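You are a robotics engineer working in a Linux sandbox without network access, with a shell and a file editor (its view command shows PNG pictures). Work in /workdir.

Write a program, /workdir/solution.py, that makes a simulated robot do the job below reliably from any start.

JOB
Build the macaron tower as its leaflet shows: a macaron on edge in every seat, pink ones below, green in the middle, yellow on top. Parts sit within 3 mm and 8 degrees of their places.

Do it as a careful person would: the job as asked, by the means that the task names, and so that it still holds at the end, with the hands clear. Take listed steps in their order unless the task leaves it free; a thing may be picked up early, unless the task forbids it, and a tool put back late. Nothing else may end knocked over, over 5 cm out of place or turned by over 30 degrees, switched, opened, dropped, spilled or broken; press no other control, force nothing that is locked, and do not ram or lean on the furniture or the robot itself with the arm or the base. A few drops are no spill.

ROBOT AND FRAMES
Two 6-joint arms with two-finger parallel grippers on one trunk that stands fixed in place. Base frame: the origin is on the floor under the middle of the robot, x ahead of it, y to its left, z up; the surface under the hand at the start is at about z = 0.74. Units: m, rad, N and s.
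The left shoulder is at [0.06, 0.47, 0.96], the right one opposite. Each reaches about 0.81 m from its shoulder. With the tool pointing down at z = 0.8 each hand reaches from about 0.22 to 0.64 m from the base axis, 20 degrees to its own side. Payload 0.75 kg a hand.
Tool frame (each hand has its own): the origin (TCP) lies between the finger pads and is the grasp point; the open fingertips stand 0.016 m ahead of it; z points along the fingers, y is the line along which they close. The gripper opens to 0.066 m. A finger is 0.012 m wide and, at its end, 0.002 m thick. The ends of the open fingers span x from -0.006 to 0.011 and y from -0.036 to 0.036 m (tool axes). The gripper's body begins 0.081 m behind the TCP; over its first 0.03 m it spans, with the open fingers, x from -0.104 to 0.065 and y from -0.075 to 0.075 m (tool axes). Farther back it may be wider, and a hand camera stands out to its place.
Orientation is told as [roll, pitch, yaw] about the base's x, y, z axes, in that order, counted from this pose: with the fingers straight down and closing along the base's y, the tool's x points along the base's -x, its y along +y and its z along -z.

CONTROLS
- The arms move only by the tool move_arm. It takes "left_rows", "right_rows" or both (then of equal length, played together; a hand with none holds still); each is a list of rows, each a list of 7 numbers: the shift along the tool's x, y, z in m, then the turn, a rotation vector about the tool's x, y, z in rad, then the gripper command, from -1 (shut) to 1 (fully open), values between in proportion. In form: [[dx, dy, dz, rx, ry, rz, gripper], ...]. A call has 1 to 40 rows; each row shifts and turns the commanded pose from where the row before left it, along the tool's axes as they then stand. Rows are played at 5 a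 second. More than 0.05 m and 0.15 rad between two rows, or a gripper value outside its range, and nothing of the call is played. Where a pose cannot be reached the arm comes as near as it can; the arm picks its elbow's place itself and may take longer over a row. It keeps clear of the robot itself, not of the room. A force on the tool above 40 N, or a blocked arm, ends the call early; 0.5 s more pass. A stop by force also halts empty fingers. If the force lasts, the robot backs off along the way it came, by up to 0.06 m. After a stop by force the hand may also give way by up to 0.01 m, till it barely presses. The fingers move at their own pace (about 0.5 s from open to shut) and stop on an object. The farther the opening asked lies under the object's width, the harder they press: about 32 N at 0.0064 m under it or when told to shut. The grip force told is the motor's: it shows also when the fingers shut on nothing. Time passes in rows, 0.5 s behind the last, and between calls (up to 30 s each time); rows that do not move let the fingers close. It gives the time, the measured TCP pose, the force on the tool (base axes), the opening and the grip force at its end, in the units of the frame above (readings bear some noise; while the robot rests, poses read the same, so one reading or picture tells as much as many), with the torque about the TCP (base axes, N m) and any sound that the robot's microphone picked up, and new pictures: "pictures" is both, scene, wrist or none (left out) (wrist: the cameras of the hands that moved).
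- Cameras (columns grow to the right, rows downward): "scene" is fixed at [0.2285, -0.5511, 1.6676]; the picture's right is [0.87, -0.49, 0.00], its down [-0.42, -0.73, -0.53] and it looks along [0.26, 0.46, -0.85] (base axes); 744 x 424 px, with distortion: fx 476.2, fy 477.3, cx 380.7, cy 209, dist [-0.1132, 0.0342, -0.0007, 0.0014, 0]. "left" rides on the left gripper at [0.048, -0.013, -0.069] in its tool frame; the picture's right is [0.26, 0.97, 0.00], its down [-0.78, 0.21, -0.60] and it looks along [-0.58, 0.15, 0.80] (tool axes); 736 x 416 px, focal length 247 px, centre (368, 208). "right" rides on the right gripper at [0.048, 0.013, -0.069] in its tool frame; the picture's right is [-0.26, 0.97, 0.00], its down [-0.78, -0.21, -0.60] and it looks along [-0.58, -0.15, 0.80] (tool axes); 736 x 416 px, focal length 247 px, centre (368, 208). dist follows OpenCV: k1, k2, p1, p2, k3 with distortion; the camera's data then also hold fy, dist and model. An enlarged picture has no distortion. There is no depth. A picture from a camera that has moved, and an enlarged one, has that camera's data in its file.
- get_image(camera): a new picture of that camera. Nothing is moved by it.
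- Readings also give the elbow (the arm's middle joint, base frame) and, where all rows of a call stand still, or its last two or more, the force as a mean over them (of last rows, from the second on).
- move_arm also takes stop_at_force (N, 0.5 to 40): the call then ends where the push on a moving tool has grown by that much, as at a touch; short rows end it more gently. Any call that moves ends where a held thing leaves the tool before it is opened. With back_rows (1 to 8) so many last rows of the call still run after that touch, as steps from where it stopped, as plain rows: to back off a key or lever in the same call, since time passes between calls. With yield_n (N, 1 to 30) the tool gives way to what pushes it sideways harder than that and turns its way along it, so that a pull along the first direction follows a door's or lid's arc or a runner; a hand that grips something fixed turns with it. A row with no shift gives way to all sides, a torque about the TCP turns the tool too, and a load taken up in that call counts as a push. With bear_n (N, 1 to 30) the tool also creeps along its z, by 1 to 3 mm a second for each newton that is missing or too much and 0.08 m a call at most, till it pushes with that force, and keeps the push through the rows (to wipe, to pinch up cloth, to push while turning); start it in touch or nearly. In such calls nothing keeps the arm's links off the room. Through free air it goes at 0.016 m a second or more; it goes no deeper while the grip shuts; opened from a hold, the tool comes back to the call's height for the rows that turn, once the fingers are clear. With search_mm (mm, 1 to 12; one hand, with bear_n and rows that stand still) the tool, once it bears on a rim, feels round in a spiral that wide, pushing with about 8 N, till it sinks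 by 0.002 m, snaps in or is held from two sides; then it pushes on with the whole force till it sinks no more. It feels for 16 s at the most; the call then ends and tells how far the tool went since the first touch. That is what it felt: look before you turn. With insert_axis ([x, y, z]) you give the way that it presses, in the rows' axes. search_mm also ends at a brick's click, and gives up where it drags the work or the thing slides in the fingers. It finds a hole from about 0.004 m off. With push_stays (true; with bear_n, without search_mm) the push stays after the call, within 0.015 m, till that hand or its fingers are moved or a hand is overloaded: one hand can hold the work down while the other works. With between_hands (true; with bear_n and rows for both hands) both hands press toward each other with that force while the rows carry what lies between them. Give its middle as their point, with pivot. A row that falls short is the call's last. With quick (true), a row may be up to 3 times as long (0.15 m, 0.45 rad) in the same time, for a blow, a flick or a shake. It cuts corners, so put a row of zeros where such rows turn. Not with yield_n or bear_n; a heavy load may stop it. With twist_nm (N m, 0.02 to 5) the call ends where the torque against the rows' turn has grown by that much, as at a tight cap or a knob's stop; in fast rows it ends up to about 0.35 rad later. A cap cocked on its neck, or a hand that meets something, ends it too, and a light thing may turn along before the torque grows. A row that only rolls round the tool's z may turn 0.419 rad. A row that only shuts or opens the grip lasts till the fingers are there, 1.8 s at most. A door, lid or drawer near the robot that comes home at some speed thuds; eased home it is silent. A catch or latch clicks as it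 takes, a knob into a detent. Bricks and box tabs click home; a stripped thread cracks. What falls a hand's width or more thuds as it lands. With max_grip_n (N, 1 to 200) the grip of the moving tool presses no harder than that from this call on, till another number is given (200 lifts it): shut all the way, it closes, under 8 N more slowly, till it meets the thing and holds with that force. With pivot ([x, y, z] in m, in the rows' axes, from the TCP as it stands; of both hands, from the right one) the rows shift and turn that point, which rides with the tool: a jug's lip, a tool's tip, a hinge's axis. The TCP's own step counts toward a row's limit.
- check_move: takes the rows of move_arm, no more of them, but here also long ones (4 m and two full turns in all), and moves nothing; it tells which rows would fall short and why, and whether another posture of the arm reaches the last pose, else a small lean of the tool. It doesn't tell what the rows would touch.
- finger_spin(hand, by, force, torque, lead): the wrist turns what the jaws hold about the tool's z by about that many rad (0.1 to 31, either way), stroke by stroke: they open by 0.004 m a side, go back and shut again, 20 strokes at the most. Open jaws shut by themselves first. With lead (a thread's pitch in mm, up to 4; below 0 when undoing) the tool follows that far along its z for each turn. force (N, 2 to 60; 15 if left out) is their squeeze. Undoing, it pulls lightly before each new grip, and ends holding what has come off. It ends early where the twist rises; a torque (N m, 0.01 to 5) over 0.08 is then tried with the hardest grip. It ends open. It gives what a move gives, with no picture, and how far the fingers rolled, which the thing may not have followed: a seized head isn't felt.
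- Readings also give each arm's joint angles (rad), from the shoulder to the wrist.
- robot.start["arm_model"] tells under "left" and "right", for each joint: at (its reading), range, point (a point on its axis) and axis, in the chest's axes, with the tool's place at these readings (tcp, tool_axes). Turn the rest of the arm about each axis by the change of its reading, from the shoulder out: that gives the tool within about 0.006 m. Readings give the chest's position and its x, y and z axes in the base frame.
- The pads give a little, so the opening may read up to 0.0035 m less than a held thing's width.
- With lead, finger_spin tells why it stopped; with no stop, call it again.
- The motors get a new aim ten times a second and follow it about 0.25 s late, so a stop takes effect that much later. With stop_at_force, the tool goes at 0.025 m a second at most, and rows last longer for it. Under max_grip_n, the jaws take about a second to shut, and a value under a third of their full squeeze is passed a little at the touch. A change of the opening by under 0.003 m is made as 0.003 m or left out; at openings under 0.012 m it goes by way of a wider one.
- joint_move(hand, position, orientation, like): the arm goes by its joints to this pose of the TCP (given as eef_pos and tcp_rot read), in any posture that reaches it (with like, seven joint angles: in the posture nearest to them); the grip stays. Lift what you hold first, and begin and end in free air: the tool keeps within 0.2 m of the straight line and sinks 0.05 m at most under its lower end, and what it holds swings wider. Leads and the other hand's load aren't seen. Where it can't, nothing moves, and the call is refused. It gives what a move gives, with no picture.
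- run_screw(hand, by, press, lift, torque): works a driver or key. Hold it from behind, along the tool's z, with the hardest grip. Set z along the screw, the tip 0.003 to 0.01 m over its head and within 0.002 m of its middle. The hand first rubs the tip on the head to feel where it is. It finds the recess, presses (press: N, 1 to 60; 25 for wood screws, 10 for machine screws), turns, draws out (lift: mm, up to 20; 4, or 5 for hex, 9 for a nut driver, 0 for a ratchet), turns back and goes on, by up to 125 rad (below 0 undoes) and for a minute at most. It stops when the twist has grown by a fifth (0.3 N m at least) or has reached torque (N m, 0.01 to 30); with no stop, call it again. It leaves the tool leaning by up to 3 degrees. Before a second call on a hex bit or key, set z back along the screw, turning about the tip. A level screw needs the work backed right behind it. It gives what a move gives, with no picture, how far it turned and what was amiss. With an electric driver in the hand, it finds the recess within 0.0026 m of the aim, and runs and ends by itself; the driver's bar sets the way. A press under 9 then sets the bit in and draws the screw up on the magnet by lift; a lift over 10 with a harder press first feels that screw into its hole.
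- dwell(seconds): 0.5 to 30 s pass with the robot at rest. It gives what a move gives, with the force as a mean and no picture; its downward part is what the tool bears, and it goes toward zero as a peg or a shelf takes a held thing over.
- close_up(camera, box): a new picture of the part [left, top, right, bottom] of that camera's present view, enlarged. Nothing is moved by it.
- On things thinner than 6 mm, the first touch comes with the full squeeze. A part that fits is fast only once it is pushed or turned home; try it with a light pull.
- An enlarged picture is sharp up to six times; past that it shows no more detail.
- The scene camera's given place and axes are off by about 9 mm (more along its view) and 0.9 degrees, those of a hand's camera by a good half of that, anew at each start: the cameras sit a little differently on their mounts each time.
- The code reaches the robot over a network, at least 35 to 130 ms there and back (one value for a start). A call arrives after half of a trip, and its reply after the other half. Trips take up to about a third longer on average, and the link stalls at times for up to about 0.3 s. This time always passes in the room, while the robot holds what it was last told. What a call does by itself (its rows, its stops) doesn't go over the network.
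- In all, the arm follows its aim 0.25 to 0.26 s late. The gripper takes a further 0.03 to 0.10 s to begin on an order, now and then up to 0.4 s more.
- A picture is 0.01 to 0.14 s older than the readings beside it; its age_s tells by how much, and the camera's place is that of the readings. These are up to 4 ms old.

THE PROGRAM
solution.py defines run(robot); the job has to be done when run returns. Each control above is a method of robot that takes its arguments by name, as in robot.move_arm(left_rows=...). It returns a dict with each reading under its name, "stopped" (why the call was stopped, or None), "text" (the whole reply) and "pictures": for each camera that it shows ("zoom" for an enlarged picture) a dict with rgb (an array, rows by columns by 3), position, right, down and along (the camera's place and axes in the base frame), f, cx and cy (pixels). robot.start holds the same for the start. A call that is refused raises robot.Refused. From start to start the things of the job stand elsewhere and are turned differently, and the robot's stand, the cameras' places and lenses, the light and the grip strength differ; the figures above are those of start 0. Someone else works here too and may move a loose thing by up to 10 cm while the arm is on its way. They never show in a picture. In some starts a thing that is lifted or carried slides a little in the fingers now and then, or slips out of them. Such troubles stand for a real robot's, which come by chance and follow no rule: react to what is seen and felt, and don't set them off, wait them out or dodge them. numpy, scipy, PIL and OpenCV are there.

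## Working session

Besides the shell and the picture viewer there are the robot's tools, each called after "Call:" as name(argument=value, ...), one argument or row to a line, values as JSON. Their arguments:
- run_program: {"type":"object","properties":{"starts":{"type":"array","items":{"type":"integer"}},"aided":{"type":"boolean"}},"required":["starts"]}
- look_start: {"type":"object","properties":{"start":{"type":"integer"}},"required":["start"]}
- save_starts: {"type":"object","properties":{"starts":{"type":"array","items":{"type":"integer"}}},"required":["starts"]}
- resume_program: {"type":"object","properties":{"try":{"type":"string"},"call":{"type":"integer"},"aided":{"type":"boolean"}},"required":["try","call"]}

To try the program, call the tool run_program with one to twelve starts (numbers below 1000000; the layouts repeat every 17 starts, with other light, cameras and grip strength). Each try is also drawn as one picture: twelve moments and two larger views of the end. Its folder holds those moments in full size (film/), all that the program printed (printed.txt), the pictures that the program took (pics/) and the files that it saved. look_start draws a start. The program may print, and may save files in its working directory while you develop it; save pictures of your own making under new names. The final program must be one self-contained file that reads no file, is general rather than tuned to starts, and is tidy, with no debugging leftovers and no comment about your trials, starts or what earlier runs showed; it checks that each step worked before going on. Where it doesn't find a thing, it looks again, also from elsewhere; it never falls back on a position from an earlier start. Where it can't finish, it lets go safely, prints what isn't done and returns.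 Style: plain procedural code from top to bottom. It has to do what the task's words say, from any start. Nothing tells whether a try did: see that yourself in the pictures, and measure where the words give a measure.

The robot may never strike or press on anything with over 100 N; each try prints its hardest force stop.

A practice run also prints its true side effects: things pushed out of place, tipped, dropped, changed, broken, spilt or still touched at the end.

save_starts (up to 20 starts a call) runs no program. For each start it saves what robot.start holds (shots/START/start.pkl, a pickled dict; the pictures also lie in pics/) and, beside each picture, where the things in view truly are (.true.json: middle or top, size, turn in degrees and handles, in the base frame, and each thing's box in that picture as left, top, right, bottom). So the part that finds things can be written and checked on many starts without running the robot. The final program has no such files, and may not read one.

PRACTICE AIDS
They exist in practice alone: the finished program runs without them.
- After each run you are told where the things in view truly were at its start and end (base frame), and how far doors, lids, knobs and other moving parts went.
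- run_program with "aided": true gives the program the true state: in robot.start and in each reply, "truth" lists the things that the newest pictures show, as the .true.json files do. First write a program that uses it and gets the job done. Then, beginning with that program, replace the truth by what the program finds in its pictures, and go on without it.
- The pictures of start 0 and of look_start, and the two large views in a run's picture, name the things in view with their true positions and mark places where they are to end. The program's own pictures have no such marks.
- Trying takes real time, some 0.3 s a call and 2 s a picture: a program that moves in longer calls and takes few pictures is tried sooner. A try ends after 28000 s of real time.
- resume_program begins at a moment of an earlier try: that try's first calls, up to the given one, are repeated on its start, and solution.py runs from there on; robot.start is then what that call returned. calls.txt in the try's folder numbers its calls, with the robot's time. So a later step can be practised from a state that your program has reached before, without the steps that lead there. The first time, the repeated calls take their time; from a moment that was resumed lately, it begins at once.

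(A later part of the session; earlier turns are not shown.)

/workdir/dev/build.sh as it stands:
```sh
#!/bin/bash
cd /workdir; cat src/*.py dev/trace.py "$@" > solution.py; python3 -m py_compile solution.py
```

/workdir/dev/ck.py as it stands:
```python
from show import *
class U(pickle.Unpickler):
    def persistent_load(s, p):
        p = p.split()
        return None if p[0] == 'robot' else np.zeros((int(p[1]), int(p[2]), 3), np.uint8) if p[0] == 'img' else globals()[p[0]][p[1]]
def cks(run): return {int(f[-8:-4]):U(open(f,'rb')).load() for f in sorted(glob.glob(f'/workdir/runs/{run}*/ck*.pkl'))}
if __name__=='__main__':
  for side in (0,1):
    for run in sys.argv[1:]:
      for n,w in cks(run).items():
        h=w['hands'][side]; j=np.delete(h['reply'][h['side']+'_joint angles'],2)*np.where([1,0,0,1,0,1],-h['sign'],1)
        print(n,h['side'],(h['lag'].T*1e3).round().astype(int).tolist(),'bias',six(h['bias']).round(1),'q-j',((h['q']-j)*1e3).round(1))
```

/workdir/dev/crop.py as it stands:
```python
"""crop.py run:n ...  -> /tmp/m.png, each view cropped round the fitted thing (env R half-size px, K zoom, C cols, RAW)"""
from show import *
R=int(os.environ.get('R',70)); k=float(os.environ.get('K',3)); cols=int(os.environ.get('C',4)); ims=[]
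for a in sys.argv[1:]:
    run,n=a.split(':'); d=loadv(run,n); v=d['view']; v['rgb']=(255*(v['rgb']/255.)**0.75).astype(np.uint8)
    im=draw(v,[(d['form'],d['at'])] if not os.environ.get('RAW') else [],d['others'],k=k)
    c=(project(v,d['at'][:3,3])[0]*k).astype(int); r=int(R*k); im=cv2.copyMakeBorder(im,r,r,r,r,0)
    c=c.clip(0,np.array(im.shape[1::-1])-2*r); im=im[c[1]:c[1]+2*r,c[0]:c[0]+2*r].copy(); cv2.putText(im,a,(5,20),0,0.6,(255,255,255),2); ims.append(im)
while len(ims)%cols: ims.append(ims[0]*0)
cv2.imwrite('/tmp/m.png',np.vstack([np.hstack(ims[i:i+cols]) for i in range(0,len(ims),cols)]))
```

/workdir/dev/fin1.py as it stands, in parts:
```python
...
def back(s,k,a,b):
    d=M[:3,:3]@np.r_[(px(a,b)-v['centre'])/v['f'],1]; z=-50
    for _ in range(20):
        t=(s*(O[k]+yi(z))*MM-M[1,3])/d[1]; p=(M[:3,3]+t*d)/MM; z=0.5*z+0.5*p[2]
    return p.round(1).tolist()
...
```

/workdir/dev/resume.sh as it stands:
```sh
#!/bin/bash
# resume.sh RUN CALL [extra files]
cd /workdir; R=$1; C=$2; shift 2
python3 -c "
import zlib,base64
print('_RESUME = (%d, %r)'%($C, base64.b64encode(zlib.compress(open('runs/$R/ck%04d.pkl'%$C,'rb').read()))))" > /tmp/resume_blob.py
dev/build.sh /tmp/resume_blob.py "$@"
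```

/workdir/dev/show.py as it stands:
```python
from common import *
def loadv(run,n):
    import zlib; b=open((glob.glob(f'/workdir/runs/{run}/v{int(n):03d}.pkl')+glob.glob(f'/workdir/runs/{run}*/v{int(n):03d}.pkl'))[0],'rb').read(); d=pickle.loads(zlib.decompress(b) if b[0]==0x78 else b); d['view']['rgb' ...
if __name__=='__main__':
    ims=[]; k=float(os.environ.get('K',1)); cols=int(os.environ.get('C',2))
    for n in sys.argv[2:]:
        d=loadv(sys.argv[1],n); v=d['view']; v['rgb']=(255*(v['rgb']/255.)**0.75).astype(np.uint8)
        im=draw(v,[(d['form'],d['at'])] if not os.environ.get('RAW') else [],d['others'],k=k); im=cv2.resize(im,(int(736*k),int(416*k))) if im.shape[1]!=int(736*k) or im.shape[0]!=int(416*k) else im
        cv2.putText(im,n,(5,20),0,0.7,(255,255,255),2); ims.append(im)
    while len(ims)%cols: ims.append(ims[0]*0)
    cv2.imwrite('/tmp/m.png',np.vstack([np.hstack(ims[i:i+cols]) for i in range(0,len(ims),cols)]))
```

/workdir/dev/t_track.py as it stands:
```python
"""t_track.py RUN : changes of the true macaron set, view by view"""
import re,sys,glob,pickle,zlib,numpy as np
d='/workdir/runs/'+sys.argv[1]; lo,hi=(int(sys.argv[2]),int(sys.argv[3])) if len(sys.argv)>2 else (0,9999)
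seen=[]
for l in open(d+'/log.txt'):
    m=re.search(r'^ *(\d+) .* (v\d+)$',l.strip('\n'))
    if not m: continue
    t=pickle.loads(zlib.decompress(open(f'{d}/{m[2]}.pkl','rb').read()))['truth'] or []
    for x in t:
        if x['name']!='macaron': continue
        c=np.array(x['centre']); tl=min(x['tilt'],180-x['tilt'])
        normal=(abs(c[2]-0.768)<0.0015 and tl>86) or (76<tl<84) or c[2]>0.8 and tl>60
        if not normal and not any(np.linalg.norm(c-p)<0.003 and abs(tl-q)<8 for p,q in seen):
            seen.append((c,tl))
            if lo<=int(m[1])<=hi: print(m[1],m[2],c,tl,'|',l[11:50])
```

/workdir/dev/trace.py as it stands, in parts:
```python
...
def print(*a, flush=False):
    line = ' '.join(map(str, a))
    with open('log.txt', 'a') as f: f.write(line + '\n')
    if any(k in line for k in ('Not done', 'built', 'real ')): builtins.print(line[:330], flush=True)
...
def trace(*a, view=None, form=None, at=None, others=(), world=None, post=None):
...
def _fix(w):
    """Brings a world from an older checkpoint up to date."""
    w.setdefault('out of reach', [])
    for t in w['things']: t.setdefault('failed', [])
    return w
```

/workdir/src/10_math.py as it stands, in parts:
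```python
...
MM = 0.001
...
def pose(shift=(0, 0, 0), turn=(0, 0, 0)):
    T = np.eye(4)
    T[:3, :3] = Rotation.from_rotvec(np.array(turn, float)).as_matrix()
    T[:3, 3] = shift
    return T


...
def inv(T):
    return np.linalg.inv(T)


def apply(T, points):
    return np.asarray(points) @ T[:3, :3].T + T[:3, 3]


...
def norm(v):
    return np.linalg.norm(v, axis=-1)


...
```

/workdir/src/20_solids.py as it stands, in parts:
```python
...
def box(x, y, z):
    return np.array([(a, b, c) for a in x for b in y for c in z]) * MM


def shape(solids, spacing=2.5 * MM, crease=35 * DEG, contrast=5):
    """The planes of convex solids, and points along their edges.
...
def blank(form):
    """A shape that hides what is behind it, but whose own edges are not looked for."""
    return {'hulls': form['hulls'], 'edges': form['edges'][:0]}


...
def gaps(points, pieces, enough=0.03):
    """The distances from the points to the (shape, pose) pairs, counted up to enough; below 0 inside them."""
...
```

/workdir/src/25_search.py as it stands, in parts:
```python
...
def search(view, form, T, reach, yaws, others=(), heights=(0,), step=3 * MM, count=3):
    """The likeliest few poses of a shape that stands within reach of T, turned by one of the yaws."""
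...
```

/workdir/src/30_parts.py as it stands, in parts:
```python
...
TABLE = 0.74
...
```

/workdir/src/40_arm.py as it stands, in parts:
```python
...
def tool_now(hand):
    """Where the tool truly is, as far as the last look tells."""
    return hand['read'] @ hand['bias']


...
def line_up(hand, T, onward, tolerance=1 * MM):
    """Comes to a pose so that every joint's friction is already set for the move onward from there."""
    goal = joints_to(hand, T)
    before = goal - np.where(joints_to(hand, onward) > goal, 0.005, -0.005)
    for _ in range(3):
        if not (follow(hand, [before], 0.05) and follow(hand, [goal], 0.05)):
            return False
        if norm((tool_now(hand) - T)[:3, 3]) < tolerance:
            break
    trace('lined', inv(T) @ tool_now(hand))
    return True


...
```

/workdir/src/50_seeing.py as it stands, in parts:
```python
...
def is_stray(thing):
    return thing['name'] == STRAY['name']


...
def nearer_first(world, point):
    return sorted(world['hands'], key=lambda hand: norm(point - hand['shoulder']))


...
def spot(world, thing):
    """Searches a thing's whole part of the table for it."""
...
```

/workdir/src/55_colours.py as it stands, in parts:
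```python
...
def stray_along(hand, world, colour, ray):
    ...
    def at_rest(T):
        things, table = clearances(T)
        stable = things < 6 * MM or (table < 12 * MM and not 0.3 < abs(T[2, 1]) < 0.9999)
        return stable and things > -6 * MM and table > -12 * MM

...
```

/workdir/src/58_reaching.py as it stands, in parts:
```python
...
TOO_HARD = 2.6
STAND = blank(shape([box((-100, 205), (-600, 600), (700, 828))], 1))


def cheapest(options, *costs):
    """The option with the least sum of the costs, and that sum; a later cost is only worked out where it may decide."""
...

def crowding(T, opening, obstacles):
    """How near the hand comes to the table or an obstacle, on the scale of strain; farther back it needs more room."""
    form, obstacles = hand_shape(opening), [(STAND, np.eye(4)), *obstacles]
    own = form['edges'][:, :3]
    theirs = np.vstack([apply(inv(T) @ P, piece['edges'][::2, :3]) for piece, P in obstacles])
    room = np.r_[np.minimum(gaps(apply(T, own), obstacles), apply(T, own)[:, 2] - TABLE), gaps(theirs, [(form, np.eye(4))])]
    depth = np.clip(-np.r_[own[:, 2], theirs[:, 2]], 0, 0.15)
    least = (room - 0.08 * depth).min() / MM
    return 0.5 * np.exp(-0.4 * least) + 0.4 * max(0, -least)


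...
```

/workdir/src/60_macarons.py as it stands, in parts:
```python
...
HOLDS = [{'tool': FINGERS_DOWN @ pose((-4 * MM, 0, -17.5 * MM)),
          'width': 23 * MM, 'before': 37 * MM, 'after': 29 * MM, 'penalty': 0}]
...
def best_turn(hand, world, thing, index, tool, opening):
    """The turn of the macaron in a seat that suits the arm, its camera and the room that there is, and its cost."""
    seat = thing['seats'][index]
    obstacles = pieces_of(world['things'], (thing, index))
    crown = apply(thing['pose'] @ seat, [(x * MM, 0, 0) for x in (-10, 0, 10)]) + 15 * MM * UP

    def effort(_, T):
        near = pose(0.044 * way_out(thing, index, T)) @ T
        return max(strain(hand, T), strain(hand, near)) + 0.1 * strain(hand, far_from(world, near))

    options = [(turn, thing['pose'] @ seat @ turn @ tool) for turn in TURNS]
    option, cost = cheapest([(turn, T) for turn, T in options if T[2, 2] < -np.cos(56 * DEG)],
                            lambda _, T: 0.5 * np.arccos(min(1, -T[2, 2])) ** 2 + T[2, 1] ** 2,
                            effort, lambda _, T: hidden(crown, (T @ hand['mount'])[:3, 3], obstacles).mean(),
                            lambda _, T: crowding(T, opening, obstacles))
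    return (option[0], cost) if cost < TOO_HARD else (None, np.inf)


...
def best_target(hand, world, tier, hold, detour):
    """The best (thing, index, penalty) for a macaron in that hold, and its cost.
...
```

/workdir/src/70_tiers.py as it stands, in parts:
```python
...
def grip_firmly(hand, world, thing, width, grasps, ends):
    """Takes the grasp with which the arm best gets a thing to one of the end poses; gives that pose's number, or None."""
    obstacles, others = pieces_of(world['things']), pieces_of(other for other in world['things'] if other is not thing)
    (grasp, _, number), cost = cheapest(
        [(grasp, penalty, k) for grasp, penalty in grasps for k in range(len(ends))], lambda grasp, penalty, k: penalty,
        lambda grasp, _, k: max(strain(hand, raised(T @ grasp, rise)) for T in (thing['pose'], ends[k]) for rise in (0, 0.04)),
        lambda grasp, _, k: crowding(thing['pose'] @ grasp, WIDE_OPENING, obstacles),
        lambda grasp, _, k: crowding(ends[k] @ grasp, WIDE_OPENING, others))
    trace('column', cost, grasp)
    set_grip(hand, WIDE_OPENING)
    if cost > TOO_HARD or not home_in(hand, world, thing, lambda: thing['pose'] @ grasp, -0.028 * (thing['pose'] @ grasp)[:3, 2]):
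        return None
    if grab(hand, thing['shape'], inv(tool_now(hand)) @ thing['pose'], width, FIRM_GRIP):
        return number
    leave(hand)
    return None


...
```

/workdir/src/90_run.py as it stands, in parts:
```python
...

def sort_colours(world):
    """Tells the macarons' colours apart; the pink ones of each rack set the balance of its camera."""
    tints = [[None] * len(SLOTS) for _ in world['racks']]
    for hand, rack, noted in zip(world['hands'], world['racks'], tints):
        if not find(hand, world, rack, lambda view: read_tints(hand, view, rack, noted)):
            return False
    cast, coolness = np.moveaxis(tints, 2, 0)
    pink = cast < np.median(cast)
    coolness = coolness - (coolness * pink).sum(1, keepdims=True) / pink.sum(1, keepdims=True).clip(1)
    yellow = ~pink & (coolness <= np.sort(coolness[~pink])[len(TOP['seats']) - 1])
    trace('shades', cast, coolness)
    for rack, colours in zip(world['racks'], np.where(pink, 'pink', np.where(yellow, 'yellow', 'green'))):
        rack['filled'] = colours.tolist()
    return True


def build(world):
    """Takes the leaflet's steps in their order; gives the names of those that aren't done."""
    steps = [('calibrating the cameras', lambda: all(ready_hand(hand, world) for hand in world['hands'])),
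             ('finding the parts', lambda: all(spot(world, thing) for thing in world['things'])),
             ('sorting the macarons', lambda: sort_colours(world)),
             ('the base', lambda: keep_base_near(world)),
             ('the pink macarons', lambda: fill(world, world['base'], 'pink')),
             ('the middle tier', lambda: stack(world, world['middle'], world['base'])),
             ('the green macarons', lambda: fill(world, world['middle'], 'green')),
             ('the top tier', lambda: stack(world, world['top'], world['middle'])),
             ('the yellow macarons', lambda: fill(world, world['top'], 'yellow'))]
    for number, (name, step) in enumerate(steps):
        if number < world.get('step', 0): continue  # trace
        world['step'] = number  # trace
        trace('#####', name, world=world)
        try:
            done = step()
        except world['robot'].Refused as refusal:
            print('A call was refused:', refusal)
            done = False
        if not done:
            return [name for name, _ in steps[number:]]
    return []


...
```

```bash
cd /workdir && cat dev/t_stray2.py dev/t_plan2.py; python3 - <<'E'
import re,glob,numpy as np
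for pat in ('03[01]','032'):
    v=[]
    for f in glob.glob(f'/workdir/runs/{pat}_start*/log.txt'):
        for l in open(f):
            m=re.search(r'^ *(\d+) .* lined \[(\S+) (\S+) (\S+) ',l)
            if m: v.append((np.linalg.norm([float(m[i]) for i in (2,3,4)]),f.split('/')[-2],m[1]))
    a=np.array([x[0] for x in v]); print(pat,len(a),np.percentile(a,[50,90,99,99.9,100]))
    print([(round(x[0],1),x[1][-2:],x[2]) for x in sorted(v)[::-1][:25]])
E
```

```text
"""accepted and near-accepted stray candidates against the truth"""
import re,sys,glob,pickle,zlib,numpy as np
for d in sorted(sum((glob.glob(f'/workdir/runs/{r}*') for r in sys.argv[1:]),[])):
  for l in open(d+'/log.txt'):
    if 'STRAY?' not in l: continue
    A=[np.array(a.split(),float) for a in re.findall(r'\[([^\]]*)\]',l)]; w=l.split(); s=float(w[-3])
    if s<0.4: continue
    t=pickle.loads(zlib.decompress(open(f'{d}/{w[-1]}.pkl','rb').read()))['truth'] or []
    m=[x for x in t if x['name']=='macaron']; best=min(m,key=lambda x:np.linalg.norm(x['centre']-A[0])) if m else None
    print(d[-11:],w[0],w[-1],'%.2f'%s,A[0],'axis z %.2f'%A[1][2],'clear',A[2],'|',best and (round(np.linalg.norm(best['centre']-A[0])*1e3),best['centre'],best['tilt']))
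from ck import *
run,n=sys.argv[1],int(sys.argv[2]); w=cks(run)[n]
tier,colour={4:(w['base'],'pink'),6:(w['middle'],'green'),8:(w['top'],'yellow')}[w['step']]
for h in w['hands']: h['bias']=np.eye(4)
src=[(t,k) for t in [*filter(is_stray,w['things']),*w['racks']] for k,c in enumerate(t['filled']) if c==colour][0]
print('source',(src[0]['pose']@src[0]['seats'][src[1]])[:3,3],(src[0]['pose']@src[0]['seats'][src[1]])[:3,1],'racks',[r['pose'][:3,3] for r in w['racks']],[r['filled'] for r in w['racks']])
TOO_HARD=99
for hand in w['hands']:
    for i,hold in enumerate(HOLDS):
        c=best_turn(hand,w,*src,hold['tool'],hold['before'])[1]
        if c>6: continue
        f=lambda t,ks:min([best_turn(hand,w,t,k,hold['tool'],hold['after'])[1] for k in ks] or [np.inf])
        print(hand['side'],i,'take %.2f'%c,'seat %.2f'%f(tier,[k for k,c in enumerate(tier['filled']) if not c]),'racks',*['%.2f'%f(r,[k for k,c in enumerate(r['filled']) if not c]) for r in w['racks']],'spot',*['%.2f'%f(s,[0]) for s in free_spots(w)],flush=True)
print([s['pose'][:2,3] for s in free_spots(w)])
03[01] 950 [0.96436508 2.41308859 4.32694193 5.83374653 6.42961896]
[(np.float64(6.4), '34', '577'), (np.float64(5.8), '40', '259'), (np.float64(5.6), '35', '173'), (np.float64(5.6), '42', '219'), (np.float64(5.1), '43', '671'), (np.float64(5.0), '29', '486'), (np.float64(4.9), '37', '748'), (np.float64(4.5), '35', '45'), (np.float64(4.4), '29', '559'), (np.float64(4.4), '26', '362'), (np.float64(4.2), '40', '541'), (np.float64(4.1), '35', '467'), (np.float64(4.1), '34', '600'), (np.float64(4.1), '33', '311'), (np.float64(4.0), '43', '549'), (np.float64(4.0), '35', '437'), (np.float64(4.0), '28', '600'), (np.float64(3.9), '40', '37'), (np.float64(3.8), '40', '393'), (np.float64(3.8), '35', '430'), (np.float64(3.7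), '34', '570'), (np.float64(3.7), '32', '821'), (np.float64(3.6), '28', '337'), (np.float64(3.6), '35', '196'), (np.float64(3.6), '34', '747')]
032 691 [ 1.03440804  2.76586334 11.73928821 16.67166896 19.48409608]
[(np.float64(19.5), '48', '811'), (np.float64(15.4), '48', '955'), (np.float64(13.4), '49', '311'), (np.float64(13.2), '49', '303'), (np.float64(13.0), '48', '803'), (np.float64(11.9), '48', '963'), (np.float64(11.8), '49', '295'), (np.float64(11.7), '48', '931'), (np.float64(11.4), '48', '971'), (np.float64(11.1), '48', '939'), (np.float64(10.9), '48', '923'), (np.float64(10.8), '48', '979'), (np.float64(10.3), '48', '947'), (np.float64(10.3), '49', '287'), (np.float64(9.6), '48', '987'), (np.float64(9.4), '48', '819'), (np.float64(7.6), '49', '279'), (np.float64(6.9), '47', '724'), (np.float64(6.9), '48', '38'), (np.float64(6.6), '48', '848'), (np.float64(5.9), '48', '835'), (np.float64(5.4), '47', '750'), (np.float64(5.3), '49', '659'), (np.float64(5.3), '49', '642'), (np.float64(5.1), '48', '369')]
```

```bash
cd /workdir/dev && python3 t_stray2.py 032 | awk '{print}' | cut -c4-150 | awk '$4>0.5' | head -80
```

```text
_start38 286 v093 0.73 [ 0.481 -0.14   0.747] axis z 1.00 clear [ 0.029 -0.004] | (12, [0.478, -0.129, 0.751], 180)
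_start38 333 v106 0.74 [ 0.552 -0.069  0.749] axis z 1.00 clear [ 0.03  -0.003] | (9, [0.549, -0.061, 0.751], 180)
_start38 926 v324 0.82 [ 0.413 -0.252  0.777] axis z 0.29 clear [0.001 0.015] | (192, [0.38, -0.063, 0.778], 80)
_start45 248 v078 0.86 [0.544 0.279 0.772] axis z 0.96 clear [0.002 0.018] | (6, [0.548, 0.28, 0.767], 20)
_start45 289 v090 0.77 [0.299 0.272 0.752] axis z 1.00 clear [0.03  0.001] | (4, [0.301, 0.275, 0.751], 0)
_start45 534 v172 0.81 [0.48  0.284 0.771] axis z 1.00 clear [0.001 0.02 ] | (3, [0.482, 0.284, 0.769], 0)
_start45 733 v238 0.67 [ 0.52  -0.098  0.755] axis z -0.01 clear [ 0.03  -0.005] | (8, [0.515, -0.099, 0.761], 90)
_start45 935 v308 0.66 [0.411 0.073 0.758] axis z 0.32 clear [-0.006 -0.003] | (27, [0.399, 0.06, 0.778], 100)
_start45 990 v359 0.82 [ 0.585 -0.231  0.765] axis z -0.10 clear [-0.001  0.004] | (260, [0.412, -0.038, 0.779], 80)
_start45 1086 v429 0.57 [0.413 0.072 0.764] axis z 0.33 clear [-0.006  0.003] | (23, [0.399, 0.06, 0.778], 100)
_start45 1107 v447 0.61 [0.413 0.073 0.754] axis z 0.31 clear [-0.006 -0.007] | (31, [0.399, 0.06, 0.778], 100)
_start45 1157 v495 0.66 [ 0.382 -0.09   0.75 ] axis z 0.57 clear [-0.006 -0.01 ] | (36, [0.371, -0.071, 0.778], 100)
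_start47 225 v066 0.76 [ 0.386 -0.163  0.761] axis z 0.02 clear [ 0.03 -0.  ] | (9, [0.395, -0.162, 0.761], 90)
_start47 337 v100 0.71 [ 0.506 -0.053  0.75 ] axis z 1.00 clear [ 0.03  -0.002] | (1, [0.506, -0.053, 0.751], 0)
_start47 386 v112 0.77 [ 0.291 -0.223  0.755] axis z 1.00 clear [0.03  0.004] | (7, [0.297, -0.224, 0.751], 0)
_start47 598 v188 0.82 [ 0.483 -0.169  0.767] axis z 0.93 clear [0.    0.011] | (2, [0.481, -0.169, 0.767], 158)
_start47 868 v279 0.88 [ 0.246 -0.188  0.754] axis z 1.00 clear [0.03  0.003] | (147, [0.318, -0.062, 0.778], 100)
_start48 790 v256 0.78 [ 0.529 -0.258  0.749] axis z 1.00 clear [ 0.03  -0.003] | (309, [0.36, -0.001, 0.778], 100)
_start49 198 v060 0.76 [0.403 0.265 0.766] axis z 0.95 clear [-0.     0.011] | (3, [0.406, 0.264, 0.767], 160)
_start49 242 v072 0.86 [0.405 0.263 0.772] axis z 0.96 clear [0.    0.017] | (5, [0.406, 0.262, 0.767], 160)
_start49 347 v094 0.86 [0.405 0.261 0.772] axis z 0.95 clear [0.    0.018] | (5, [0.405, 0.26, 0.767], 160)
_start49 614 v171 0.67 [ 0.381 -0.198  0.751] axis z 1.00 clear [ 0.015 -0.   ] | (7, [0.374, -0.197, 0.751], 0)
_start49 919 v267 0.76 [ 0.43  -0.214  0.775] axis z 1.00 clear [0.003 0.023] | (8, [0.43, -0.208, 0.769], 152)
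_start49 933 v275 0.86 [ 0.43  -0.213  0.775] axis z 0.95 clear [0.002 0.021] | (8, [0.43, -0.208, 0.769], 152)
_start49 947 v283 0.85 [ 0.429 -0.213  0.776] axis z 0.95 clear [0.002 0.021] | (9, [0.43, -0.208, 0.769], 152)
_start49 975 v292 0.70 [ 0.43  -0.214  0.773] axis z 0.35 clear [0.    0.012] | (6, [0.431, -0.208, 0.772], 108)
_start50 556 v189 0.57 [ 0.406 -0.083  0.762] axis z 0.08 clear [-0.006  0.001] | (26, [0.397, -0.065, 0.779], 80)
_start51 522 v167 0.75 [ 0.314 -0.226  0.748] axis z 1.00 clear [ 0.03  -0.004] | (4, [0.313, -0.229, 0.751], 180)
_start51 656 v207 0.80 [0.589 0.147 0.776] axis z 0.86 clear [0.002 0.019] | (8, [0.589, 0.144, 0.769], 180)
_start51 719 v220 0.66 [0.607 0.15  0.762] axis z 0.63 clear [0.    0.001] | (3, [0.605, 0.148, 0.761], 128)
_start51 800 v242 0.73 [ 0.516 -0.332  0.762] axis z -0.02 clear [-0.004  0.001] | (6, [0.516, -0.331, 0.768], 90)
_start51 827 v250 0.89 [ 0.512 -0.328  0.772] axis z 0.99 clear [0.001 0.019] | (5, [0.513, -0.327, 0.767], 159)
_start51 1041 v333 0.77 [ 0.507 -0.287  0.782] axis z 0.94 clear [0.005 0.027] | (228, [0.369, -0.106, 0.778], 80)
_start51 1073 v363 0.60 [ 0.474 -0.273  0.8  ] axis z 0.87 clear [-0.005  0.043] | (198, [0.369, -0.106, 0.778], 80)
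_start51 1184 v424 0.51 [ 0.428 -0.079  0.75 ] axis z 0.35 clear [-0.006 -0.012] | (34, [0.411, -0.073, 0.779], 80)
_start52 226 v066 0.68 [ 0.411 -0.163  0.752] axis z 1.00 clear [0.03 0.  ] | (6, [0.415, -0.168, 0.751], 180)
_start52 883 v279 0.57 [ 0.31  -0.027  0.89 ] axis z 0.49 clear [-0.003  0.128] | (67, [0.319, -0.063, 0.834], 100)
_start53 126 v041 0.76 [ 0.412 -0.26   0.772] axis z 1.00 clear [0.002 0.021] | (7, [0.417, -0.262, 0.768], 173)
_start53 164 v063 0.70 [ 0.336 -0.376  0.749] axis z 1.00 clear [ 0.027 -0.003] | (5, [0.341, -0.376, 0.751], 0)
_start53 559 v193 0.75 [ 0.489 -0.133  0.76 ] axis z 0.03 clear [ 0.03  -0.001] | (7, [0.493, -0.127, 0.761], 90)
_start53 707 v238 0.72 [0.612 0.098 0.749] axis z 1.00 clear [ 0.03  -0.003] | (4, [0.609, 0.096, 0.751], 180)
_start53 762 v272 0.68 [ 0.674 -0.032  0.745] axis z 1.00 clear [ 0.03  -0.006] | (16, [0.66, -0.026, 0.751], 0)
_start53 777 v288 0.56 [0.374 0.088 0.763] axis z -0.10 clear [-0.006  0.002] | (28, [0.368, 0.065, 0.778], 80)
_start53 812 v322 0.70 [ 0.665 -0.025  0.75 ] axis z 1.00 clear [ 0.03  -0.002] | (5, [0.66, -0.026, 0.751], 0)
_start53 813 v323 0.69 [0.42  0.069 0.751] axis z 0.42 clear [-0.006 -0.01 ] | (37, [0.417, 0.044, 0.778], 100)
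_start53 826 v336 0.59 [0.307 0.071 0.752] axis z 0.46 clear [-0.006 -0.009] | (35, [0.317, 0.049, 0.778], 80)
_start53 856 v368 0.73 [ 0.665 -0.026  0.749] axis z 1.00 clear [ 0.03  -0.002] | (5, [0.66, -0.026, 0.751], 0)
_start53 864 v377 0.62 [ 0.67  -0.033  0.745] axis z 1.00 clear [ 0.03  -0.007] | (14, [0.66, -0.026, 0.751], 0)
_start53 901 v410 0.54 [ 0.737 -0.667  0.759] axis z 0.11 clear [ 0.03  -0.002] | (484, [0.403, -0.317, 0.768], 90)
_start53 942 v447 0.62 [ 0.672 -0.031  0.746] axis z 1.00 clear [ 0.03  -0.005] | (14, [0.66, -0.026, 0.751], 0)
_start53 957 v465 0.73 [ 0.666 -0.025  0.749] axis z 1.00 clear [ 0.03  -0.003] | (6, [0.66, -0.026, 0.751], 0)
_start55 85 v020 0.61 [0.321 0.043 0.766] axis z 1.00 clear [-0.     0.015] | (3, [0.322, 0.04, 0.766], 0)
_start55 330 v103 0.69 [0.279 0.057 0.781] axis z 0.35 clear [0.    0.019] | (4, [0.281, 0.054, 0.779], 72)
```

```bash
cd /workdir/dev && R=150 K=1.2 C=4 python3 crop.py 032_start45:359 032_start51:333 032_start51:363 032_start52:279 032_start45:308 032_start53:323 032_start53:410 032_start50:189; grep -E "^ *(98[0-9]|99[0-9]|10[0-2][0-9]) " ../runs/032_start45/log.txt | cut -c1-120 | head -30
```

```text
 982 1818s look rack [6.6 1.5 0.2 | -0.5 -0.6 0.2] 0.8206 v352
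 982 1818s patches v353
 984 1821s patches v354
 986 1826s look rack [3.2 -11.4 -1.5 | -5.0 0.5 -0.1] 0.7712 v355
 986 1826s patches v356
 989 1833s look rack [18.9 11.3 -31.9 | 3.3 -10.8 3.0] 0.4979 v357
 989 1833s patches v358
 990 1833s STRAY? [ 0.585 -0.231  0.765] [-0.066  0.993 -0.102] [-0.001  0.004] 0.8186 0 v359
 990 1833s ===== yellow 2 2 2 
 990 1833s plan right 5 1.552 
 993 1846s look rack [4.8 -17.1 -2.5 | -4.1 -0.9 1.8] 0.8917 v360
 994 1846s stray [-7.4 23.3 3.7 | 4.0 -0.0 -0.5] 0.6105 v361
 994 1846s miss [-4.6 6.6 -218.6 | 0.9 -0.3 1.0] 
 997 1852s stray [-1.2 5.5 2.4 | 3.5 -0.0 1.7] 0.8691 v362
 997 1852s miss [0.3 2.0 -5.6 | -0.3 -3.5 1.1] 
 999 1856s lined [0.1 -0.5 -0.2 | 0.1 -0.0 -0.2] 
1001 1856s stray [-1.0 0.1 -1.0 | 0.3 0.0 0.3] 0.8376 v363
1001 1856s miss [0.4 0.6 -1.1 | 0.1 -0.4 0.0] 
1003 1861s end [0.1 -2.2 2.3 | 0.4 0.3 -0.1] 
1005 1864s grip 0.0411 
1007 1866s target top tier 2 0.5445 
1009 1871s look top tier [-8.7 -8.9 -5.3 | -4.0 0.9 1.6] 0.6829 v364
1009 1871s held [0.1 -0.7 -0.2 | -0.6 0.0 0.2] [ 0.005 -0.     0.014] 0.7108 v365
1009 1871s miss [2.3 6.6 -93.4 | -1.7 4.6 2.6] 
1011 1875s look top tier [-0.0 1.6 1.9 | -0.0 -0.1 0.8] 0.7072 v366
1011 1875s held [0.1 0.1 -0.3 | 0.0 -0.0 -0.2] [ 0.004 -0.     0.014] 0.6844 v367
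1011 1875s miss [0.2 -1.3 -5.8 | 0.1 -0.1 0.8] 
1013 1879s lined [-0.0 -0.3 0.5 | 0.1 0.1 -0.1] 
1014 1879s look top tier [-0.1 0.1 -0.1 | 0.1 0.1 0.1] 0.6992 v368
1014 1879s held [0.1 -0.0 0.0 | -0.0 0.0 0.0] [ 0.005 -0.     0.014] 0.6687 v369
```

View /tmp/m.png

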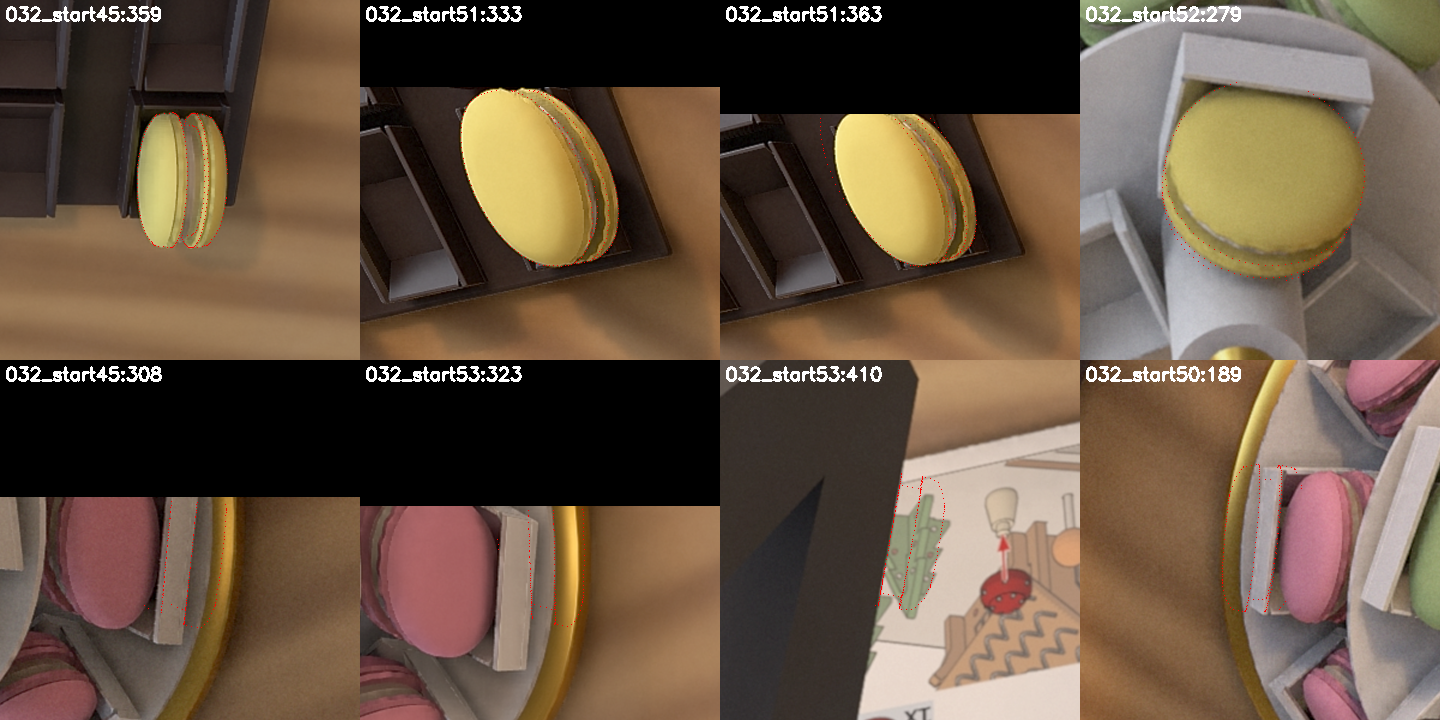

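```bash
cd /workdir && cp -r src bak/src_032 && python3 - <<'E'
import re
def sub(f,a,b,n=1):
    s=open(f).read(); assert s.count(a)>=1,(f,a); assert n==0 or s.count(a)==n,(f,a,s.count(a)); open(f,'w').write(s.replace(a,b))
sub('src/58_reaching.py',"""STAND = blank(shape([box((-100, 205), (-600, 600), (700, 828))], 1))
""","""STAND = blank(shape([box((-100, 205), (-600, 600), (700, 828))], 1))
# The other kit on the table, with y counted from the right rack.
OTHER_KIT = blank(shape([box((390, 1000), (-700, -115), (600, 840))], 1))
""")
sub('src/58_reaching.py','''def crowding(T, opening, obstacles):
    """How near the hand comes to the table or an obstacle, on the scale of strain; farther back it needs more room."""''',
'''def crowding(world, T, opening, obstacles):
    """How near the hand comes to the table or an obstacle, on the scale of strain; farther back it needs more room.

    The other kit's bounds are only roughly known, so the cost of crossing them grows more slowly."""''')
sub('src/58_reaching.py',"""    return 0.5 * np.exp(-0.4 * least) + 0.4 * max(0, -least)
""","""    crossed = -gaps(apply(T, own), [(OTHER_KIT, world['other kit'])]).min() / MM
    return 0.5 * np.exp(-0.4 * least) + 0.4 * max(0, -least) + 0.05 * max(0, crossed)
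""")
sub('src/60_macarons.py',"crowding(T, opening, obstacles))","crowding(world, T, opening, obstacles))")
sub('src/70_tiers.py',"crowding(thing['pose'] @ grasp","crowding(world, thing['pose'] @ grasp")
sub('src/70_tiers.py',"crowding(ends[k] @ grasp","crowding(world, ends[k] @ grasp")
sub('src/90_run.py','''def sort_colours(world):''','''def find_parts(world):
    found = all(spot(world, thing) for thing in world['things'])
    world['other kit'] = pose((0, world['racks'][1]['pose'][1, 3], 0))
    return found


def sort_colours(world):''')
sub('src/90_run.py',"lambda: all(spot(world, thing) for thing in world['things'])),","lambda: find_parts(world)),")
sub('src/40_arm.py','''    """Comes to a pose so that every joint's friction is already set for the move onward from there."""''',
'''    """Comes to a pose so that every joint's friction is set for the move onward; tells whether nothing held it back."""''')
sub('src/40_arm.py',"""    trace('lined', inv(T) @ tool_now(hand))
    return True""","""    trace('lined', inv(T) @ tool_now(hand))
    return norm((tool_now(hand) - T)[:3, 3]) < 8 * MM""")
sub('src/55_colours.py',"things > -6 * MM and table","things > -4.5 * MM and table")
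sub('dev/trace.py',"    w.setdefault('out of reach', [])\n","    w.setdefault('out of reach', [])\n    w.setdefault('other kit', pose((0, w['racks'][1]['pose'][1, 3], 0)))\n")
E
cat dev/ck.py
```

```text
from show import *
class U(pickle.Unpickler):
    def persistent_load(s, p):
        p = p.split()
        return None if p[0] == 'robot' else np.zeros((int(p[1]), int(p[2]), 3), np.uint8) if p[0] == 'img' else globals()[p[0]][p[1]]
def cks(run): return {int(f[-8:-4]):U(open(f,'rb')).load() for f in sorted(glob.glob(f'/workdir/runs/{run}*/ck*.pkl'))}
if __name__=='__main__':
  for side in (0,1):
    for run in sys.argv[1:]:
      for n,w in cks(run).items():
        h=w['hands'][side]; j=np.delete(h['reply'][h['side']+'_joint angles'],2)*np.where([1,0,0,1,0,1],-h['sign'],1)
        print(n,h['side'],(h['lag'].T*1e3).round().astype(int).tolist(),'bias',six(h['bias']).round(1),'q-j',((h['q']-j)*1e3).round(1))
```

```bash
cd /workdir/dev && cat > t_plan3.py <<'E'
"""plans with and without the keep-out"""
from ck import *
def plan(w,tier,source,index):
    detour=0.8 if is_stray(source) else 1.6
    nearer=nearer_first(w,(source['pose']@source['seats'][index])[:3,3])[0]
    (hand,hold),cost=cheapest([(hand,hold) for hand in w['hands'] for hold in HOLDS],
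        lambda hand,hold: hold['penalty']+0.3*(hand is not nearer),
        lambda hand,hold: best_turn(hand,w,source,index,hold['tool'],hold['before'])[1],
        lambda hand,hold: best_target(hand,w,tier,hold,detour)[1])
    return hand['side'],[h is hold for h in HOLDS].index(True),round(cost,2)
for run in sys.argv[1:]:
    for n,w in cks(run).items():
        if w['step'] not in (4,6,8): continue
        tier,colour={4:(w['base'],'pink'),6:(w['middle'],'green'),8:(w['top'],'yellow')}[w['step']]
        for h in w['hands']: h['bias']=np.eye(4)
        racks=sorted(w['racks'],key=lambda r:-r['filled'].count(colour))
        src=[(t,k) for t in [*filter(is_stray,w['things']),*racks] for k,c in enumerate(t['filled']) if c==colour]
        if len(src)<tier['filled'].count(None) or not src: continue
        p=(src[0][0]['pose']@src[0][0]['seats'][src[0][1]])[:3,3]
        if p[1]>w['racks'][1]['pose'][1,3]+0.09 or (colour!='yellow' and not is_stray(src[0][0]) and p[1]>w['racks'][1]['pose'][1,3]-0.03): continue
        out=[]
        for y in (-9,w['racks'][1]['pose'][1,3]):
            w['other kit']=pose((0,y,0)); out.append(plan(w,tier,*src[0]))
        print(run,n,colour,'stray' if is_stray(src[0][0]) else '',p,*(out if out[0]!=out[1] else out[:1]),flush=True)
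E
(timeout 570 python3 t_plan3.py 032_start48 032_start49 032_start53 > /tmp/a.txt &  timeout 570 python3 t_plan3.py 032_start47 032_start51 031_start34 031_start35 031_start42 > /tmp/b.txt; wait); cat /tmp/a.txt /tmp/b.txt | cut -c4-
```

```text
_start48 183 pink  [ 0.459 -0.177  0.767] ('right', 0, np.float64(0.91))
_start48 341 pink  [ 0.502 -0.172  0.767] ('right', 0, np.float64(0.93))
_start48 686 yellow  [ 0.415 -0.178  0.767] ('right', 5, np.float64(1.5))
_start48 756 yellow  [ 0.498 -0.07   0.767] ('right', 5, np.float64(1.82))
_start48 763 yellow  [ 0.495 -0.071  0.767] ('right', 5, np.float64(1.82))
_start48 790 yellow stray [ 0.528 -0.257  0.752] ('right', 3, np.float64(2.75)) ('right', 2, np.float64(5.22))
_start48 861 yellow stray [ 0.516 -0.273  0.746] ('right', 3, np.float64(3.24)) ('left', 0, np.float64(inf))
_start48 910 yellow stray [ 0.517 -0.278  0.77 ] ('right', 3, np.float64(2.7)) ('left', 0, np.float64(inf))
_start48 987 yellow stray [ 0.518 -0.282  0.761] ('right', 3, np.float64(2.7)) ('right', 11, np.float64(5.7))
_start49 394 pink  [ 0.462 -0.301  0.768] ('right', 0, np.float64(0.82))
_start49 572 pink  [ 0.51  -0.311  0.768] ('right', 0, np.float64(0.85))
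_start49 614 pink stray [ 0.381 -0.198  0.752] ('right', 3, np.float64(3.43)) ('right', 2, np.float64(4.17))
_start49 673 pink  [ 0.504 -0.306  0.768] ('right', 0, np.float64(0.85))
_start49 919 green stray [ 0.43  -0.214  0.775] ('right', 3, np.float64(2.28))
_start49 933 green stray [ 0.43  -0.213  0.775] ('right', 3, np.float64(1.85))
_start49 947 green stray [ 0.429 -0.213  0.776] ('right', 9, np.float64(1.85))
_start49 975 green stray [ 0.43  -0.214  0.773] ('right', 0, np.float64(1.1))
_start49 1223 yellow  [ 0.415 -0.297  0.768] ('right', 5, np.float64(1.43))
_start49 1308 yellow  [ 0.522 -0.206  0.768] ('right', 7, np.float64(1.41))
_start53 126 pink stray [ 0.412 -0.26   0.772] ('right', 10, np.float64(2.41))
_start53 164 pink stray [ 0.334 -0.375  0.752] ('right', 10, np.float64(2.32)) ('right', 10, np.float64(2.43))
_start53 249 pink  [ 0.447 -0.332  0.767] ('right', 0, np.float64(0.83))
_start53 367 pink  [ 0.484 -0.333  0.767] ('right', 0, np.float64(0.84))
_start53 901 green stray [ 0.735 -0.666  0.761] ('right', 0, np.float64(1.84)) ('left', 0, np.float64(inf))
_start47 197 pink  [ 0.525 -0.267  0.767] ('right', 0, np.float64(0.82))
_start47 225 pink stray [ 0.386 -0.163  0.761] ('right', 0, np.float64(0.78))
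_start47 386 pink stray [ 0.292 -0.223  0.752] ('right', 3, np.float64(2.1))
_start47 464 pink  [ 0.568 -0.279  0.767] ('right', 0, np.float64(0.85))
_start47 598 green stray [ 0.483 -0.169  0.767] ('right', 9, np.float64(2.17))
_start47 831 yellow  [ 0.481 -0.262  0.767] ('right', 5, np.float64(1.4))
_start47 868 yellow stray [ 0.246 -0.188  0.752] ('right', 3, np.float64(2.2))
_start47 945 yellow  [ 0.565 -0.174  0.767] ('right', 5, np.float64(1.52))
_start51 183 pink  [ 0.511 -0.4    0.768] ('right', 0, np.float64(0.86))
_start51 827 green stray [ 0.512 -0.328  0.772] ('right', 9, np.float64(2.31)) ('right', 3, np.float64(2.48))
_start51 858 green stray [ 0.513 -0.327  0.766] ('right', 3, np.float64(2.12))
_start51 958 yellow  [ 0.476 -0.427  0.768] ('right', 7, np.float64(1.39)) ('right', 7, np.float64(1.44))
_start51 1041 yellow stray [ 0.507 -0.287  0.782] ('right', 4, np.float64(2.84))
_start51 1073 yellow stray [ 0.474 -0.273  0.8  ] ('right', 5, np.float64(1.97))
_start51 1133 yellow  [ 0.484 -0.285  0.768] ('right', 6, np.float64(1.33))
_start51 1139 yellow  [ 0.478 -0.284  0.768] ('right', 6, np.float64(1.33))
_start34 196 pink  [ 0.511 -0.4    0.767] ('right', 0, np.float64(0.83))
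_start34 695 yellow  [ 0.475 -0.429  0.767] ('right', 7, np.float64(1.39)) ('right', 7, np.float64(1.44))
_start34 773 yellow  [ 0.484 -0.29   0.767] ('right', 6, np.float64(1.32))
_start35 210 pink  [ 0.512 -0.416  0.767] ('right', 0, np.float64(0.86))
_start35 348 pink  [ 0.558 -0.413  0.768] ('right', 0, np.float64(0.86))
_start35 738 yellow  [ 0.467 -0.418  0.768] ('right', 7, np.float64(1.42))
_start35 804 yellow  [ 0.553 -0.31   0.768] ('right', 6, np.float64(1.33))
_start42 184 pink  [ 0.426 -0.356  0.767] ('right', 0, np.float64(0.86))
_start42 699 yellow  [ 0.388 -0.381  0.768] ('right', 5, np.float64(1.43)) ('right', 6, np.float64(1.46))
_start42 769 yellow  [ 0.414 -0.24   0.768] ('right', 5, np.float64(1.43))
```

```bash
cd /workdir/dev && sed -i "s/^for h in w\['hands'\]: h\['bias'\]=np.eye(4)/for h in w['hands']: h['bias']=np.eye(4)\nw.setdefault('other kit',pose((0,w['racks'][1]['pose'][1,3],0)))/" t_plan2.py && (python3 t_plan2.py 032_start48 790 > /tmp/a.txt & python3 t_plan2.py 032_start49 614 >/tmp/b.txt; wait); cat /tmp/a.txt /tmp/b.txt | cut -c1-200; grep -h "true\|TRUE" ../runs/032_start48/log.txt | head -3;  python3 t_track.py 032_start49 | head
```

```text
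source [ 0.528 -0.257  0.752] [ 0. -0.  1.] racks [array([0.481, 0.381, 0.74 ]), array([ 0.458, -0.12 ,  0.74 ])] [[None, None, None, None, None, None, None, None, None], [None, None, None, None, None
right 1 take 2.33 seat inf racks inf inf spot inf inf 0.37 inf
right 2 take 2.46 seat 2.26 racks inf inf spot inf inf 0.56 inf
right 11 take 2.08 seat inf racks inf inf spot inf inf 0.35 inf
right 12 take 2.17 seat inf racks inf inf spot inf inf 0.29 inf
[array([0.3  , 0.318]), array([0.3  , 0.381]), array([ 0.3 , -0.12]), array([0.55, 0.13])]
source [ 0.381 -0.198  0.752] [-0. -0.  1.] racks [array([0.408, 0.264, 0.74 ]), array([ 0.48 , -0.248,  0.74 ])] [[None, 'green', None, 'green', None, 'yellow', 'green', None, None], ['yellow', None,
right 1 take 0.42 seat inf racks inf inf spot inf 1.35 inf inf
right 2 take 0.61 seat inf racks inf inf spot inf 0.46 1.24 1.01
right 3 take 0.95 seat inf racks inf inf spot inf 0.94 0.96 0.92
right 10 take 1.11 seat inf racks inf inf spot inf 1.04 1.19 1.03
right 11 take 0.41 seat inf racks inf inf spot inf 1.11 inf inf
right 12 take 0.32 seat inf racks inf inf spot inf inf inf inf
[array([0.55 , 0.072]), array([ 0.55 , -0.056]), array([0.55 , 0.008]), array([ 0.6  , -0.056])]
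   true tower base [0.344, 0.075, 0.78] -108.0 0
   true middle tier [0.343, 0.074, 0.842] 132.0 0
   true top tier [0.343, 0.075, 0.903] 12.0 0
197 v056 [0.406 0.264 0.767] 20 | look middle tier [15.7 16.1 5.3 | 0.2 -
346 v090 [0.405 0.26  0.767] 20 | look base [4.9 0.4 -1.3 | 0.3 -1.4 -0.1
613 v168 [ 0.374 -0.197  0.751] 0 | look rack [12.1 3.4 5.5 | -1.2 0.5 -0.3
643 v180 [ 0.513 -0.311  0.797] 89 | look rack [0.1 -0.5 0.2 | 0.1 0.0 0.0] 
650 v182 [ 0.508 -0.311  0.796] 89 | look rack [-0.4 0.2 -0.1 | -0.2 0.2 0.0
653 v184 [ 0.502 -0.312  0.785] 89 | look rack [-0.7 0.3 0.1 | 0.0 0.1 -0.0]
660 v186 [ 0.505 -0.31   0.789] 89 | look rack [0.5 -0.1 0.0 | 0.0 -0.2 0.0]
667 v188 [ 0.507 -0.31   0.793] 89 | look rack [0.0 0.0 -0.1 | -0.1 0.1 -0.0
918 v263 [ 0.43  -0.208  0.769] 28 | look base [-20.7 1.0 -5.4 | -0.6 1.5 1.
974 v288 [ 0.431 -0.208  0.772] 72 | look base [-7.3 -2.3 -5.8 | -0.6 1.5 -0
```

```bash
cd /workdir && python3 - <<'E'
def sub(f,a,b,n=1):
    s=open(f).read(); assert s.count(a)>=1,(f,a); assert n==0 or s.count(a)==n,(f,a,s.count(a)); open(f,'w').write(s.replace(a,b))
sub('src/58_reaching.py',"""# The other kit on the table, with y counted from the right rack.
OTHER_KIT = blank(shape([box((390, 1000), (-700, -115), (600, 840))], 1))
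""","")
sub('src/58_reaching.py','''def crowding(world, T, opening, obstacles):
    """How near the hand comes to the table or an obstacle, on the scale of strain; farther back it needs more room.

    The other kit's bounds are only roughly known, so the cost of crossing them grows more slowly."""''',
'''def trespass(world, T, points):
    """How far points of the hand reach in among the other kits, which stand a hand's width right of the racks."""
    x, y, z = apply(T, points).T
    border = np.clip(T[1, 3] - 0.03, world['right rack'] - 0.19, world['right rack'] - 0.115)
    return max(0, np.min([x - 0.39, border - y, TABLE + 0.1 - z], axis=0).max())


def crowding(world, T, opening, obstacles):
    """How near the hand comes to the table or an obstacle, on the scale of strain; farther back it needs more room."""''')
sub('src/58_reaching.py',"""    crossed = -gaps(apply(T, own), [(OTHER_KIT, world['other kit'])]).min() / MM
    return 0.5 * np.exp(-0.4 * least) + 0.4 * max(0, -least) + 0.05 * max(0, crossed)
""","""    return 0.5 * np.exp(-0.4 * least) + 0.4 * max(0, -least) + 0.1 * trespass(world, T, own) / MM
""")
sub('src/90_run.py',"world['other kit'] = pose((0, world['racks'][1]['pose'][1, 3], 0))","world['right rack'] = world['racks'][1]['pose'][1, 3]")
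sub('dev/trace.py',"w.setdefault('other kit', pose((0, w['racks'][1]['pose'][1, 3], 0)))","w.setdefault('right rack', w['racks'][1]['pose'][1, 3])")
sub('dev/t_plan2.py',"w.setdefault('other kit',pose((0,w['racks'][1]['pose'][1,3],0)))","w.setdefault('right rack',w['racks'][1]['pose'][1,3])")
sub('dev/t_plan3.py',"w['other kit']=pose((0,y,0))","w['right rack']=y")
sub('dev/t_plan3.py',"round(cost,2)","round(float(cost),2)")
E
cd dev; (python3 t_plan2.py 032_start48 790 > /tmp/a.txt &  timeout 570 python3 t_plan3.py 032_start48 032_start49 032_start51 031_start42 > /tmp/b.txt; wait); cat /tmp/a.txt | cut -c1-120; grep ") (" /tmp/b.txt
```

```text
source [ 0.528 -0.257  0.752] [ 0. -0.  1.] racks [array([0.481, 0.381, 0.74 ]), array([ 0.458, -0.12 ,  0.74 ])] [[None
right 1 take 0.51 seat inf racks inf inf spot inf inf 0.37 inf
right 2 take 0.65 seat 2.26 racks inf inf spot inf inf 0.56 inf
right 3 take 2.56 seat 1.32 racks inf inf spot inf inf 1.02 inf
right 10 take 0.73 seat 1.84 racks inf inf spot inf inf 0.63 inf
right 11 take 1.07 seat inf racks inf inf spot inf inf 0.35 inf
right 12 take 0.32 seat inf racks inf inf spot inf inf 0.29 inf
[array([0.3  , 0.318]), array([0.3  , 0.381]), array([ 0.3 , -0.12]), array([0.55, 0.13])]
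032_start48 790 yellow stray [ 0.528 -0.257  0.752] ('right', 3, 2.75) ('right', 10, 3.07)
032_start48 861 yellow stray [ 0.516 -0.273  0.746] ('right', 3, 3.24) ('right', 10, 3.63)
032_start48 910 yellow stray [ 0.517 -0.278  0.77 ] ('right', 3, 2.7) ('right', 3, 2.76)
032_start48 987 yellow stray [ 0.518 -0.282  0.761] ('right', 3, 2.7) ('right', 3, 2.84)
032_start49 614 pink stray [ 0.381 -0.198  0.752] ('right', 3, 3.43) ('right', 2, 4.17)
032_start51 827 green stray [ 0.512 -0.328  0.772] ('right', 9, 2.31) ('right', 3, 2.48)
032_start51 958 yellow  [ 0.476 -0.427  0.768] ('right', 7, 1.39) ('right', 7, 1.44)
031_start42 699 yellow  [ 0.388 -0.381  0.768] ('right', 5, 1.43) ('right', 6, 1.46)
```

```bash
cd /workdir && dev/resume.sh 032_start48 790
```

```text
(no output)
```

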